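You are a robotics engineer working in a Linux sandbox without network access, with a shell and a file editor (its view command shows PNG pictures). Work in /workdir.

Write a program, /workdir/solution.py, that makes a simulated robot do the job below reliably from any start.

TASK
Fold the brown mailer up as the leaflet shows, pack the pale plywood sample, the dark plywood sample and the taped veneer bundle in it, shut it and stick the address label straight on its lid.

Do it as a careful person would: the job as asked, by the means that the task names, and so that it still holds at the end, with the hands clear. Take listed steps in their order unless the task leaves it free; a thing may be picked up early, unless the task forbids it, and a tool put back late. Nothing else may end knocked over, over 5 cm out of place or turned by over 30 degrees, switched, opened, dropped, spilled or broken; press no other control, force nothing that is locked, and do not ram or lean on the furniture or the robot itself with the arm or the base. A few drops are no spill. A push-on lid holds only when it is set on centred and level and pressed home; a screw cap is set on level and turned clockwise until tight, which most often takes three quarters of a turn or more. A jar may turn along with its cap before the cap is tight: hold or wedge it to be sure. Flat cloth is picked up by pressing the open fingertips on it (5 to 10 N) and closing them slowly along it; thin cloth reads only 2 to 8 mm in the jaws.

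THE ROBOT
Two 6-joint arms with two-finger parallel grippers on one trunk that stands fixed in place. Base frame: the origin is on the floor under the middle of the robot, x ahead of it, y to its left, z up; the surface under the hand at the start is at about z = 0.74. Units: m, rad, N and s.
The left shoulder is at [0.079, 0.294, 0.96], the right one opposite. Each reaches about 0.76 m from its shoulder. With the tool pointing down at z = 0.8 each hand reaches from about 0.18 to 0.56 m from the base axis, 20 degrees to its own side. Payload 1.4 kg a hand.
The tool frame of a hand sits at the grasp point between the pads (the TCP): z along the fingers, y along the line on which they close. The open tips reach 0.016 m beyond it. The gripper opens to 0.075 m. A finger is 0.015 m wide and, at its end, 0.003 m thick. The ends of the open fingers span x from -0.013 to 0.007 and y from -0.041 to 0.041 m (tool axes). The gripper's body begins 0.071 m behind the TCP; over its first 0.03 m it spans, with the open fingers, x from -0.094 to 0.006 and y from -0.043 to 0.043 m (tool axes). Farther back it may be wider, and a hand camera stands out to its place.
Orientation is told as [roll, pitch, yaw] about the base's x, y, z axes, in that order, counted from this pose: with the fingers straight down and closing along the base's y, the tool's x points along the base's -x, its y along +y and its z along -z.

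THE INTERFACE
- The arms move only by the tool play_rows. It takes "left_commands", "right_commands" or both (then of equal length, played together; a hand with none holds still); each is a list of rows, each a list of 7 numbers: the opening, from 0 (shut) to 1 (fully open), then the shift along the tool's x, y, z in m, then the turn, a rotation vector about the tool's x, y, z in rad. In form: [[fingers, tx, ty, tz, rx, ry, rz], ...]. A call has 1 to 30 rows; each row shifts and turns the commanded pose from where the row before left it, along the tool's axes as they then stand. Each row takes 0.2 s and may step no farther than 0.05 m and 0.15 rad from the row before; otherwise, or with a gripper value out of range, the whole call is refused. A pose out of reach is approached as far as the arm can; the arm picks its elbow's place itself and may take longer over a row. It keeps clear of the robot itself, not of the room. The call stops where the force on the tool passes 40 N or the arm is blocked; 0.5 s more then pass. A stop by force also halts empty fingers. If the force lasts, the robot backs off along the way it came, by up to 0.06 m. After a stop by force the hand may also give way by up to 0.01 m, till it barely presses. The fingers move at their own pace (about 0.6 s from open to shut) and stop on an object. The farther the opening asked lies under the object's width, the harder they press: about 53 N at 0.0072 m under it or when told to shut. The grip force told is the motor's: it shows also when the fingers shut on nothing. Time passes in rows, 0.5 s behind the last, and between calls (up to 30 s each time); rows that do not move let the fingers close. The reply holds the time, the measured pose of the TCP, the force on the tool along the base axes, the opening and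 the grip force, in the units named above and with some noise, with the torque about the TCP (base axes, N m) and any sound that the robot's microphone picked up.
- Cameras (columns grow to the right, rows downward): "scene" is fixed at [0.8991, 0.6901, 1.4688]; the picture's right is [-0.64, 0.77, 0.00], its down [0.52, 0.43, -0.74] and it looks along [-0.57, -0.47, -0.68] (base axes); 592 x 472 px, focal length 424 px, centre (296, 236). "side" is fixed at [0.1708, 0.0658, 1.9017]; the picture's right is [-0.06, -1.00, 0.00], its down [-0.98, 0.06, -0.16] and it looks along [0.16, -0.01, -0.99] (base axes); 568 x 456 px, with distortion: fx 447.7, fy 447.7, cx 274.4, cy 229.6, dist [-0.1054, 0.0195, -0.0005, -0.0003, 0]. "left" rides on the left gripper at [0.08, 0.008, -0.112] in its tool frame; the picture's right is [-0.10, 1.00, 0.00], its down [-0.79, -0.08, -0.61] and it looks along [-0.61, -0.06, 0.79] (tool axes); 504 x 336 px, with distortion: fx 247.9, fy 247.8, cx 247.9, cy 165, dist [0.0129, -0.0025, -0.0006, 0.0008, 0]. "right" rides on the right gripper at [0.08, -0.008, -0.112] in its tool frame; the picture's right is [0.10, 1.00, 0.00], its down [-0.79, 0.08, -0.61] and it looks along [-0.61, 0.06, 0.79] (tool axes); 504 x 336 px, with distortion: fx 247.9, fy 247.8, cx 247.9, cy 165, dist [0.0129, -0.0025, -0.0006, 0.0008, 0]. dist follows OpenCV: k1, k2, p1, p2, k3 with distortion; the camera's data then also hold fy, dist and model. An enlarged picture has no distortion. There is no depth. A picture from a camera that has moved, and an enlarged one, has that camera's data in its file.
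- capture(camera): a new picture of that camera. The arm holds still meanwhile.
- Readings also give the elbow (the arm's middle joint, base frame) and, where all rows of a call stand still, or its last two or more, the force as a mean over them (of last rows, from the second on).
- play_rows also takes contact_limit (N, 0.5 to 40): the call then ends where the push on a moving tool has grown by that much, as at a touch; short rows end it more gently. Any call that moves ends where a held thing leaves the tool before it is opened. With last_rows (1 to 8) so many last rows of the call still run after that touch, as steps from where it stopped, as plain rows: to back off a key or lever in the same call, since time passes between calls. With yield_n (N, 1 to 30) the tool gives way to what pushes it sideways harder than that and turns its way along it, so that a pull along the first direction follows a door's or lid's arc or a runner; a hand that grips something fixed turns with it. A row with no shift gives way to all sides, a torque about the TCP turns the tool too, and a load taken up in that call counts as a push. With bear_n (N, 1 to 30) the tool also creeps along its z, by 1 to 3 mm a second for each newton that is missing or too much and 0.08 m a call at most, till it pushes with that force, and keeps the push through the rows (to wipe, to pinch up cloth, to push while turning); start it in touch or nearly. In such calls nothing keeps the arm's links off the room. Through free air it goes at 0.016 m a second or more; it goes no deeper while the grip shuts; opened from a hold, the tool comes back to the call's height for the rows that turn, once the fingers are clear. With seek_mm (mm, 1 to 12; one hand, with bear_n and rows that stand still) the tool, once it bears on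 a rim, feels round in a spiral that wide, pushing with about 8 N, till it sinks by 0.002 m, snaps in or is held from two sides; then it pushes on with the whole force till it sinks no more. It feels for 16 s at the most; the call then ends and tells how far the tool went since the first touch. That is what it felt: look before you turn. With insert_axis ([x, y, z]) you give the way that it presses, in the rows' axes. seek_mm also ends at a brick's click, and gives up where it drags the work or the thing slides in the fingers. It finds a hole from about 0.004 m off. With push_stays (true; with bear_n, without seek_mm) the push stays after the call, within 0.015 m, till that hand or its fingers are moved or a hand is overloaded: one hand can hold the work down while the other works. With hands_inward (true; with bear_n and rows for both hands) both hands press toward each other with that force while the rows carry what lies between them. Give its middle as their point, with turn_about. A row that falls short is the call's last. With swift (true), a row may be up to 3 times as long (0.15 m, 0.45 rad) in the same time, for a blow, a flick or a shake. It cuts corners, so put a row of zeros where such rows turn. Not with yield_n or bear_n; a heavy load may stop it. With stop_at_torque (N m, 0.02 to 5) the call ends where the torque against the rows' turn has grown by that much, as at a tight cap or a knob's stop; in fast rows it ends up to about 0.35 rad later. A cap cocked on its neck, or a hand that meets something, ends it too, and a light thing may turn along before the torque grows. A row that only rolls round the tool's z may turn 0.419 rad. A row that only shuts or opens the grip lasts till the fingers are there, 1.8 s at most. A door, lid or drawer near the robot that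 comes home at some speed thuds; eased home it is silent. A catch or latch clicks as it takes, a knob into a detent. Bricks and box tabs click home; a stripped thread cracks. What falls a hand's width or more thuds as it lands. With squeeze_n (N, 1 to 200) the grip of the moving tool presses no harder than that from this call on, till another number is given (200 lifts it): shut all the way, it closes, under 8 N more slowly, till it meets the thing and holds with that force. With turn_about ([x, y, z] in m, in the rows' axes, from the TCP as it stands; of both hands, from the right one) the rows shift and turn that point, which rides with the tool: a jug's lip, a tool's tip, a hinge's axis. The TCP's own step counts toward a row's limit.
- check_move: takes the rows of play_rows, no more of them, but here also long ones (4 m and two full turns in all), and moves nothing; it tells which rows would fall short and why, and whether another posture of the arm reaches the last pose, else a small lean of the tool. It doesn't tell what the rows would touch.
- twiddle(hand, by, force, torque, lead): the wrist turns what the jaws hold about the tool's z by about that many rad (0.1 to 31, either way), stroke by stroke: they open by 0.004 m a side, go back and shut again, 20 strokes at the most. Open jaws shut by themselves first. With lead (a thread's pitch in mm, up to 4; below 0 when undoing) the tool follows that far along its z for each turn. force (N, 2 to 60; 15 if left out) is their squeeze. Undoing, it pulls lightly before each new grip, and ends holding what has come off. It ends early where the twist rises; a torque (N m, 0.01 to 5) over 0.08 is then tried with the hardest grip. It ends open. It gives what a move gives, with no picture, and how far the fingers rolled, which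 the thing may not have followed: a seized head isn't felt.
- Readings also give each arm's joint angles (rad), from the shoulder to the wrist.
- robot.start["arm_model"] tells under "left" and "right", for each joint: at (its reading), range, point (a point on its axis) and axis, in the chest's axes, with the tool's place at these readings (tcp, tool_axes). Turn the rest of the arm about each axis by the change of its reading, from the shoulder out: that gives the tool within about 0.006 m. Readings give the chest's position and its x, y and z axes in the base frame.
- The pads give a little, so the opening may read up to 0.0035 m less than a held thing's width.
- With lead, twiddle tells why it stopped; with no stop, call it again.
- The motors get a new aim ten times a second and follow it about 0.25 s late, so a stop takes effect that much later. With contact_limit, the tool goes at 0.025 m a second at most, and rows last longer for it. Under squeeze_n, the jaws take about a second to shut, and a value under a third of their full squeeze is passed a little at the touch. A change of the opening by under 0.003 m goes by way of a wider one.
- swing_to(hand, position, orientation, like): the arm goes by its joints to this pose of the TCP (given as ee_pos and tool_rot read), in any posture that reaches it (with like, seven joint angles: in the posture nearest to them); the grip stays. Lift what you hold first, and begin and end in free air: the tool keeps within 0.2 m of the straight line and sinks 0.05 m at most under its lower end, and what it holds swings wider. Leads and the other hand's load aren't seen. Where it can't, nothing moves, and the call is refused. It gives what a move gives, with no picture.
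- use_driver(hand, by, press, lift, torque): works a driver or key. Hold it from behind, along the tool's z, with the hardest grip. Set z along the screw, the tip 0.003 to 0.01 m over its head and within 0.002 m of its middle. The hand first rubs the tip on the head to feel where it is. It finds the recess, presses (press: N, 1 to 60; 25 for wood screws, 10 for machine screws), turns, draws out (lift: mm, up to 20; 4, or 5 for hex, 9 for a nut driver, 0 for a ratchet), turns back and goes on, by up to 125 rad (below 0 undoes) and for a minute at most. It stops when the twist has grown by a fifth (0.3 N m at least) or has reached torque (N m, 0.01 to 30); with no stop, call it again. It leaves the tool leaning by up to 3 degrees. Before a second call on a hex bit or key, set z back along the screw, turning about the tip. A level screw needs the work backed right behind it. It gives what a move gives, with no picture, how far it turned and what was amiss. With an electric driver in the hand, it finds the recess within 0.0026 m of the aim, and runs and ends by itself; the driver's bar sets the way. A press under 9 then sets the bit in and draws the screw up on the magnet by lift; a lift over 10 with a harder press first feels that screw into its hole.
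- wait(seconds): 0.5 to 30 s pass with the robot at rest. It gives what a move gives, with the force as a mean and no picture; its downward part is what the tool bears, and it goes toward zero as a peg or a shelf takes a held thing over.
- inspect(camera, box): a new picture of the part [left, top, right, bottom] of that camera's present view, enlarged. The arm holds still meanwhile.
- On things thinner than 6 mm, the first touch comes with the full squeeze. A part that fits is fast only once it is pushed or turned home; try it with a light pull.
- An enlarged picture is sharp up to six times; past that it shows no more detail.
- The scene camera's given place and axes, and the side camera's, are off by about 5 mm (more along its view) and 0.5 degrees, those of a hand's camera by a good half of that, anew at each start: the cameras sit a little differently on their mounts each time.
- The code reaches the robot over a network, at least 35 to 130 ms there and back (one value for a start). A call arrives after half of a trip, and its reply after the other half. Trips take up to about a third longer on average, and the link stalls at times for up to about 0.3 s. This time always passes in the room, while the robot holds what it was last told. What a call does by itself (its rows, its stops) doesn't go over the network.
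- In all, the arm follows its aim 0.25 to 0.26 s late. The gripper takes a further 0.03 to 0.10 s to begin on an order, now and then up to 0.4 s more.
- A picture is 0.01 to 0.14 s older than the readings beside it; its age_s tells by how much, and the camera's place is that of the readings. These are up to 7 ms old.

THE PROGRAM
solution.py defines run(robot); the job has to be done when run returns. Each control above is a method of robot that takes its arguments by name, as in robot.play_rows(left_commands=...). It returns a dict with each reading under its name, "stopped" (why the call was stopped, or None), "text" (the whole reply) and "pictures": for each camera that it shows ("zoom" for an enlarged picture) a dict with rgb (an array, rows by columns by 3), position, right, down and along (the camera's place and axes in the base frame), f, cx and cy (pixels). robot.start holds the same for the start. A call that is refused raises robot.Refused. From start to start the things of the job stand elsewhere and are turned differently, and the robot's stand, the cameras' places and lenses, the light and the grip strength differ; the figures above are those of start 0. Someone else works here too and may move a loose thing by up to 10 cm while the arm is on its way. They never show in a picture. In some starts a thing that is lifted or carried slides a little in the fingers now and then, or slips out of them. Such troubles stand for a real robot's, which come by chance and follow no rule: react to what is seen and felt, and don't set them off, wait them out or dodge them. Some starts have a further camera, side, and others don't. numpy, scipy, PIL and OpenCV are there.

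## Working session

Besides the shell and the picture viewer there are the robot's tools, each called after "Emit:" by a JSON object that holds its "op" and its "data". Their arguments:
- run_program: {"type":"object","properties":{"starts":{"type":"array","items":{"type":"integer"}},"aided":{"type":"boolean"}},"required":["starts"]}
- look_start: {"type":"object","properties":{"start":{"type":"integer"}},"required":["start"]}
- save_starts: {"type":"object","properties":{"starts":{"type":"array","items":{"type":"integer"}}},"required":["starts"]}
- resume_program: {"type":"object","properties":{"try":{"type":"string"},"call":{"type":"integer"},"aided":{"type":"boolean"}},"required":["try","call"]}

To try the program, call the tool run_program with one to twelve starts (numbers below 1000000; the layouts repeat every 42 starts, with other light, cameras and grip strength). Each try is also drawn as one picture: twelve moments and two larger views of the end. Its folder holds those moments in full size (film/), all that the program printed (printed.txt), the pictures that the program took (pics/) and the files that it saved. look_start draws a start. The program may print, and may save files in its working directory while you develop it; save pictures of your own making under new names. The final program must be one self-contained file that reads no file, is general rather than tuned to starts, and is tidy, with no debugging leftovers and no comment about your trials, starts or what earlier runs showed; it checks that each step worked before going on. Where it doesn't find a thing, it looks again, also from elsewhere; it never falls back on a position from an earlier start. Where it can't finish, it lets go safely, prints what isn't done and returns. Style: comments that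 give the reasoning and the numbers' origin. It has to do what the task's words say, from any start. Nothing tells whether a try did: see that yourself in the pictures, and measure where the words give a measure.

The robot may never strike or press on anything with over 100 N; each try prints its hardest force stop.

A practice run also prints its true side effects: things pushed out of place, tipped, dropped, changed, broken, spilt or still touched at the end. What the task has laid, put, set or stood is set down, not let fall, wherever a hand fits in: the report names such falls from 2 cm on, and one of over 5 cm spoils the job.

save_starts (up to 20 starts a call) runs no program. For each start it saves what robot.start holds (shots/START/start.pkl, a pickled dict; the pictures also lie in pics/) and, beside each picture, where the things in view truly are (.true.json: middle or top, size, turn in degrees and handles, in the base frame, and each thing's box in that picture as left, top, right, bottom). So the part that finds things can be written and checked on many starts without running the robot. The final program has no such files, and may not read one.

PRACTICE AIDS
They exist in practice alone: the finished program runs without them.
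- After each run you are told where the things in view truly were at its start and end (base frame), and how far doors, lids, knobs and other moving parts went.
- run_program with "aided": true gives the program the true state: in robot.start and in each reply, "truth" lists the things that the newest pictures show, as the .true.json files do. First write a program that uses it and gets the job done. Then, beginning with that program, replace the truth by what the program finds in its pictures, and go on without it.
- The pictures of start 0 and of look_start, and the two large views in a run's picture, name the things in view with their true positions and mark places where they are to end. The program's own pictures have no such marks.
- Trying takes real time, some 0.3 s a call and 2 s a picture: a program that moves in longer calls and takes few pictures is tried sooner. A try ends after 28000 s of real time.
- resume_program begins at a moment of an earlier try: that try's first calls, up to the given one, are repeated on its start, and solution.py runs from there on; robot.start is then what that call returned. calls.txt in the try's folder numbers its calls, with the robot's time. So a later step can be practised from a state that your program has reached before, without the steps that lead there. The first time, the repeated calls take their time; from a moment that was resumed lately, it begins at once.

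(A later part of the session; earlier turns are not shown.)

```bash
cd /workdir; ls; ls src tools view; cat src/dev.py
```

```text
pics
runs
shots
solution.py
src
start0
tools
view
src:
dev.py
kin.py
x0.py
x1.py

tools:
last.sh
mk.py
off.py
parts.py
rec.py
summ.py
vz.py

view:
leaf.png
rect.png
s.png
scene_a.png
side_a.png
z2.png
import numpy as np, cv2, time, pickle
from scipy.spatial.transform import Rotation as Rot
np.set_printoptions(precision=3,suppress=True,linewidth=200)
R0=np.diag([-1.,1.,-1.]); A=np.array; rad=np.radians
LOG=open('log.txt','w'); REC=open('rec.pkl','wb')
def log(*a): print(*a,file=LOG,flush=True)
def rpy(r,p,y): return Rot.from_euler('xyz',[r,p,y]).as_matrix()@R0
def unit(v): v=A(v,float); return v/np.linalg.norm(v)
def rot(ax,deg): return Rot.from_rotvec(unit(ax)*rad(deg)).as_matrix()
def frame(z,x):
    z=unit(z); x=unit(A(x,float)-z*(z@A(x,float))); return np.stack([x,np.cross(z,x),z],1)
TIP=A([-0.003,0,0.016])
def proj(c,P):
    d=A(P)-c['position']; z=d@c['along']; x=d@c['right']/z; y=d@c['down']/z
    if 'dist' in c:
        k=c['dist']; r2=x*x+y*y; f=1+k[0]*r2+k[1]*r2*r2; x,y=x*f,y*f
    return A([c['cx']+c['f']*x,c['cy']+c['f']*y]),z
KJ=A([80,80,80,10,10,10.])
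class Kin:
    """forward and inverse kinematics from robot.start['arm_model']"""
    def __init__(s,m,chest):
        u=[i for i,(a,b) in enumerate(m['range']) if b>a]; s.u=u
        s.at=A(m['at'])[u]; s.lim=A(m['range'])[u]; s.pt=A(m['point'])[u]+chest; s.ax=A([unit(m['axis'][i]) for i in u])
        s.p0=A(m['tcp'])+chest; s.R0=Rot.from_matrix(A(m['tool_axes']).T).as_matrix()
        s.K=[np.cross(np.eye(3),a) for a in s.ax]; s.K2=[k@k for k in s.K]
    def fk(s,q):
        R=np.eye(3); t=np.zeros(3); P=np.empty((6,3)); X=np.empty((6,3))
        for i in range(6):
            P[i]=R@s.pt[i]+t; X[i]=R@s.ax[i]; d=q[i]-s.at[i]
            R=R@(np.eye(3)+np.sin(d)*s.K[i]+(1-np.cos(d))*s.K2[i]); t=P[i]-R@s.pt[i]
        return R@s.p0+t,R@s.R0,P,X
    def ik(s,p,R,q=None,n=30):
        q=(s.at if q is None else q).copy()
        for it in range(n):
            a,Q,P,X=s.fk(q); e=np.r_[p-a,0.2*cv2.Rodrigues(R@Q.T)[0].ravel()]
            if e@e<1e-8: break
            J=np.vstack([np.cross(X,a-P).T,0.2*X.T]); d=J.T@np.linalg.solve(J@J.T+1e-4*np.eye(6),e)
            q=np.clip(q+d*min(1,0.5/np.abs(d).max()),s.lim[:,0],s.lim[:,1])
        return q,np.linalg.norm(e)
    def margin(s,q): return np.minimum(q-s.lim[:,0],s.lim[:,1]-q)
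    def lean(s,p,R,F,pt,q=None):
        """the pose to command so that point pt of a tool held at (p,R) presses with force F"""
        q,e=s.ik(p,R,q); a,Q,P,X=s.fk(q); b,S,_,_=s.fk(q+np.cross(X,a+Q@pt-P)@F/KJ)
        return p+b-a,S@Q.T@R
class B:
    def __init__(s,robot):
        s.r=robot; s.last=robot.start; s.ang={}; s.th={}
        s.cmd={h:s.pose(h)+(min(1,s.last[h+'_opening']/0.075),) for h in('left','right')}
        if CMD: s.cmd=CMD
        s.kin={h:Kin(ARM[h] if 'arm_model' not in robot.start else robot.start['arm_model'][h],A([0,0,0.96])) for h in('left','right')}
        s.cams=dict(robot.start['pictures']); s.truth()
    def truth(s):
        for t in s.last.get('truth',[]):
            s.th[t['name']]=t
        s.ang={''.join(w[0] for w in t['name'].split()[2:]):t['now'] for t in s.last.get('truth',[]) if 'now' in t}
    def box(s):
        m=s.th['brown mailer']; s.c=A(m['centre'][:2]+[0.74]); s.M=rot([0,0,1],m['yaw'])
    def W(s,p): return s.c+s.M@(A(p,float)/1000)
    def pose(s,h): return A(s.last[h+'_ee_pos']),rpy(*s.last[h+'_tool_rot'])
    def q(s,h): return A(s.last[h+'_joint angles'])[[0,1,3,4,5,6]]
    def tip(s,h,pt=TIP):
        p,R=s.pose(h); return s.M.T@(p+R@pt-s.c)*1000
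    def go(s,v=40,tag='',hold=0,pt=TIP,**k):
        """per hand a list of (tip in box mm, R in box axes, grip)"""
        T={h:k.pop(h) for h in('left','right') if h in k}
        T={h:(w if isinstance(w,list) else [w]) for h,w in T.items()}
        m=max(len(w) for w in T.values()); P={h:[] for h in T}; cur={h:s.cmd[h] for h in T}
        for i in range(m):
            n=1; tg={}
            for h,w in T.items():
                t,R,g,*F=w[min(i,len(w)-1)]; R=s.M@R; t=s.W(t)
                if F: p,R=s.kin[h].lean(t-R@pt,R,s.M@A(F[0],float),pt,s.q(h)); t=p+R@pt
                tg[h]=(t,R,g); p0,Rc,_=cur[h]
                n=max(n,int(np.ceil(np.linalg.norm(t-p0-Rc@pt)*1000/v-1e-6)),int(np.ceil(Rot.from_matrix(Rc.T@R).magnitude()/0.14)))
            for h,(t,R,g) in tg.items():
                p0,Rc,g0=cur[h]; rv=Rot.from_matrix(Rc.T@R).as_rotvec(); t0=p0+Rc@pt
                for j in range(1,n+1):
                    Q=Rc@Rot.from_rotvec(rv*j/n).as_matrix(); P[h].append((t0+(t-t0)*j/n-Q@pt,Q,g0+(g-g0)*j/n))
                cur[h]=P[h][-1]
        for h in P: P[h]+=[P[h][-1]]*hold
        N=len(next(iter(P.values())))
        for a in range(0,N,30):
            kw={}
            for h in P:
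                rows=[]
                for p,Q,g in P[h][a:a+30]:
                    p0,Rc,_=s.cmd[h]; rows.append([float(np.clip(g,0,1))]+list(Rc.T@(p-p0))+list(Rot.from_matrix(Rc.T@Q).as_rotvec())); s.cmd[h]=(p,Q,g)
                kw[h+'_commands']=rows
            s.last=s.r.play_rows(**kw,**k); s.truth()
            pickle.dump((tag,dict(s.cmd),{a:b for a,b in s.last.items() if a!='pictures'}),REC); REC.flush()
            extra=[l for l in s.last['text'].split('\n') if len(l)>100 or not l.startswith(('t:','left_','right_','chest','left joints','right joints'))]
            extra=[l for l in extra if not l.startswith('stops so far')]
            if extra: log('   !!',extra)
            if any('commanded pose is now' in l for l in extra):
                for h in P: s.cmd[h]=s.pose(h)+(s.cmd[h][2],)
                if 'held thing' in s.last['stopped']: return s.go(v=v,tag=tag,hold=hold,pt=pt,**{h:w[-1] for h,w in T.items()},**k)
                break
            if any('reach' in l for l in extra): raise RuntimeError('short')
        s.show(tag,T,pt)
    def show(s,tag='',T=('left','right'),pt=TIP):
        o=f"{tag} t={s.last['t']}"
        for h in T:
            p,Q,g=s.cmd[h]; c=s.M.T@(p+Q@pt-s.c)*1000
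            o+=f" {h[0].upper()} {s.tip(h,pt).round(1)} d{(s.tip(h,pt)-c).round(1)} F{(s.M.T@s.last[h+'_force']).round(1)} o{s.last[h+'_opening']*1000:.1f}"
        if 'brown mailer' in s.th:
            m=s.th['brown mailer']; o+=f" box{(s.M.T@(A(m['centre'])-s.c)*1000).round(0)}{m['yaw']:.0f}/{m['tilt']}"
        log(o,' '.join(f'{k}={v:.0f}' for k,v in sorted(s.ang.items()) if abs(v)>0.5))
    def zoom(s,cam,p,w=0.3):
        if cam not in s.cams: s.cams.update(s.r.capture(camera=cam)['pictures'])
        c=s.cams[cam]; u,z=proj(c,s.W(p)); h=w*c['f']/z/2; H,Wd=c['rgb'].shape[:2]
        return s.r.inspect(camera=cam,box=[max(0,int(u[0]-h)),max(0,int(u[1]-h*.8)),min(Wd,int(u[0]+h)),min(H,int(u[1]+h*.8))])
def down(az,tilt=0,taz=0):
    """fingers down, camera side toward azimuth az (box axes, deg); then the tip is swung by tilt toward azimuth taz"""
    R=frame([0,0,-1],[np.cos(rad(az)),np.sin(rad(az)),0])
    return rot([np.sin(rad(taz)),-np.cos(rad(taz)),0],tilt)@R
```

```bash
cd /workdir; cat src/x1.py; cat tools/mk.py tools/last.sh tools/off.py tools/rec.py tools/vz.py; ls runs
```

```text
def run(robot):
    b=B(robot); b.box(); x=55
    def RR(t,be=15): return rot([1,0,0],-t)@down(0,be,180)
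    b.go(right=([x,-91,100],RR(-3),1),left=([-250,-80,200],down(240),0),tag='above')
    yc=-88
    for i in range(4):
        b.box()
        b.go(right=([x,yc,25],RR(-3),1),tag='above')
        b.go(right=([x,yc,3],RR(-3),1,[0,0,-3]),v=8,tag='touch'); z=b.tip('right')[2]
        b.go(right=([x,yc,z],RR(-3),1,[0,0,-22]),v=20,tag='press')
        b.go(right=([x,yc,z],RR(-3),0.6,[0,0,-22]),hold=1,squeeze_n=12,tag='close')
        o=b.last['right_opening']; pA=TIP+A([0,-o/2-0.0015,0]); a=b.tip('right',pA)
        th=24 if b.ang['fw']<4 else 34
        b.go(right=(a,RR(1),0.6,[0,0,-22]),pt=pA,v=6,tag='shift')
        b.go(right=[(a,RR(t),0.6,[0,0,-22]) for t in np.linspace(4,th,4)],pt=pA,v=6,tag='tilt')
        b.go(right=[(a,RR(th),0.6,[0,0,-3]),(a+[0,5,10],RR(th),1),([x,-60,60],RR(0),1)],pt=pA,v=25,tag='off')
        if b.ang['fw']>15: break
    else: return
    b.box(); f0=b.ang['fw']; be=20
    def wall(a,r,off=0): c,s_=np.cos(rad(a)),np.sin(rad(a)); return A([x,-61.5-r*c-off*s_,1.5+r*s_-off*c])
    pB=TIP+A([0,0.015,0])
    b.go(right=([x,-140,45],RR(-35,be),0.4),pt=pB,squeeze_n=48,tag='above')
    b.go(right=([x,-115,8],RR(-35,be),0.4),pt=pB,v=8,tag='under')
    b.go(right=(wall(f0+8,40),RR(-35,be),0.2),v=8,tag='fork')
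    b.go(right=(wall(45,40),RR(-35,be),0.0),v=8,hold=1,tag='fork'); log(b.last['right_grasp_force'])
    b.go(right=(wall(52,42),RR(-35,be),0.0),v=8,hold=6,tag='fork'); log(b.last['right_grasp_force'])
    if b.last['right_opening']>0.008 or b.ang['fw']<30: return
    def sync():
        b.box(); p=b.tip('right'); return p[0],np.hypot(p[1]+61.5,p[2]-1.5)
    x,r=sync(); a0=55
    b.go(right=(wall(70,r),RR(-20,be),0),v=10,tag='70')
    a0=70; be=30
    for top in (90,115,135,148):
        if top>100: b.c=A([0.34,-0.02,0.74]); b.M=rot([0,0,1],-90); b.go(right=(wall(a0+10,r),RR(a0-80,be),0),v=20,tag='drag'); a0+=10
        b.go(right=[(wall(a,r),RR(a-90,be),0,[0,0,-5]) for a in np.linspace(a0,top,4)],v=10,tag=f'top{top}'); log(b.last['right_wrist_torque'])
        a0=top*0.66-8
        b.go(right=[(wall(a,r),RR(a-90,be),0) for a in np.linspace(top,a0+12,4)],v=10,tag=f'back')
        b.go(right=(wall(a0+6,r),RR(a0+12-90,be),0.8),v=10,hold=4,tag=f'open')
        b.box(); a0=max(b.ang['fw']+8,60); r=38; x=55; be=30 if top<120 else 42
        b.go(right=(wall(a0,r),RR(a0-90,be),0.7),v=8,tag='centre')
        b.go(right=(wall(a0,r),RR(a0-90,be),0.0),v=8,hold=6,tag='grip'); x,r=sync()
# mk.py [RUN CALL]: builds solution.py from dev.py + x1.py; with RUN CALL embeds the commanded pose at that call
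import sys,pickle,glob,base64
pre='ARM=%r\nCMD=None\n'%pickle.load(open('/workdir/shots/41/start.pkl','rb'))['arm_model']
if len(sys.argv)>1:
    d=sorted(glob.glob(f'/workdir/runs/{sys.argv[1]}*'))[0]; n=int(sys.argv[2])
    t=float([l for l in open(d+'/calls.txt') if l.split()[0]==str(n)][0].split()[1])
    f=open(d+'/rec.pkl','rb'); best=None
    try:
        while 1:
            r=pickle.load(f)
            if r[2]['t']<=t+0.06: best=r
    except EOFError: pass
    print('resume after',best[0],best[2]['t']); pre+='import pickle,base64\nCMD=pickle.loads(base64.b64decode(%r))\n'%base64.b64encode(pickle.dumps(best[1]))
open('/workdir/solution.py','w').write(pre+open('/workdir/src/dev.py').read()+open('/workdir/src/x1.py').read())
#!/bin/bash
# last.sh [pattern slice cols w] : log and pictures of the newest run
cd /workdir; d=$(ls -d runs/* | tail -1); n=$(basename $d); echo $n; cat $d/log.txt; python3 tools/vz.py $n "${1}" "${2:-:}" "${3:-4}" "${4:-400}"
import pickle,os,sys
os.chdir('/tmp')
exec(open('/workdir/src/dev.py').read())
os.chdir('/workdir')
st=pickle.load(open('/workdir/shots/0/start.pkl','rb'))
K={h:Kin(st['arm_model'][h],A([0,0,0.96])) for h in('left','right')}
import pickle,glob,sys
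def rec(run):
    f=open(sorted(glob.glob(f'/workdir/runs/{run}*'))[0]+'/rec.pkl','rb'); o=[]
    try:
        while 1: o.append(pickle.load(f))
    except EOFError: return o
import cv2,numpy as np,json,glob,sys
def load(f):
    c=json.load(open(f.replace('.png','.json'))); c={k:(np.array(v) if isinstance(v,list) else v) for k,v in c.items()}
    c['bgr']=cv2.imread(f); c['rgb']=c['bgr'][...,::-1]; return c
def proj(c,P):
    d=np.array(P,float)-c['position']; z=d@c['along']; x=d@c['right']/z; y=d@c['down']/z
    if 'dist' in c:
        k=c['dist']; r2=x*x+y*y; f=1+k[0]*r2+k[1]*r2*r2
        x,y=x*f+2*k[2]*x*y+k[3]*(r2+2*x*x),y*f+k[2]*(r2+2*y*y)+2*k[3]*x*y
    return np.stack([c['cx']+c['f']*x,c['cy']+c.get('fy',c['f'])*y],-1)
def sheet(fs,out,cols=3,w=568,h=454,label=True):
    ims=[]
    for f in fs:
        i=cv2.imread(f) if isinstance(f,str) else f
        s=min(w/i.shape[1],h/i.shape[0]); i=cv2.resize(i,None,fx=s,fy=s,interpolation=cv2.INTER_CUBIC if s>1 else cv2.INTER_AREA)
        o=np.zeros((h,w,3),np.uint8); o[:i.shape[0],:i.shape[1]]=i[:h,:w]
        if label and isinstance(f,str): cv2.putText(o,f.split('/')[-1][:-4],(4,16),0,0.55,(0,255,255),2)
        ims.append(o)
    while len(ims)%cols: ims.append(np.zeros((h,w,3),np.uint8))
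    cv2.imwrite(out,np.vstack([np.hstack(ims[i:i+cols]) for i in range(0,len(ims),cols)]))
if __name__=='__main__':
    # vz.py run pattern [from to] [cols] [w]
    d=sorted(glob.glob(f'/workdir/runs/{sys.argv[1]}*'))[0]
    fs=sorted(glob.glob(f'{d}/pics/*{sys.argv[2]}*.png'))
    fs=[f for f in fs if not f.split('/')[-1].startswith('000')]
    a=sys.argv[3] if len(sys.argv)>3 else ':'
    fs=eval(f'fs[{a}]') if ':' in a else [fs[int(i)] for i in a.split(',')]
    cols=int(sys.argv[4]) if len(sys.argv)>4 else 3; w=int(sys.argv[5]) if len(sys.argv)>5 else 500
    print(len(fs)); fs and sheet(fs,'/workdir/view/s.png',cols,w,int(w*0.8))
004_start0
005_start6
006_start0
007_start0
007_start4
007_start8
008_start35
009_start11
010_start41
011_start41
012_start41
013_start41
014_start41
015_start11
015_start34
016_start11
017_start41
018_start41
019_start41
020_start41
021_start41
022_start41
023_start41
024_start41
025_start41
026_start41
027_start41
```

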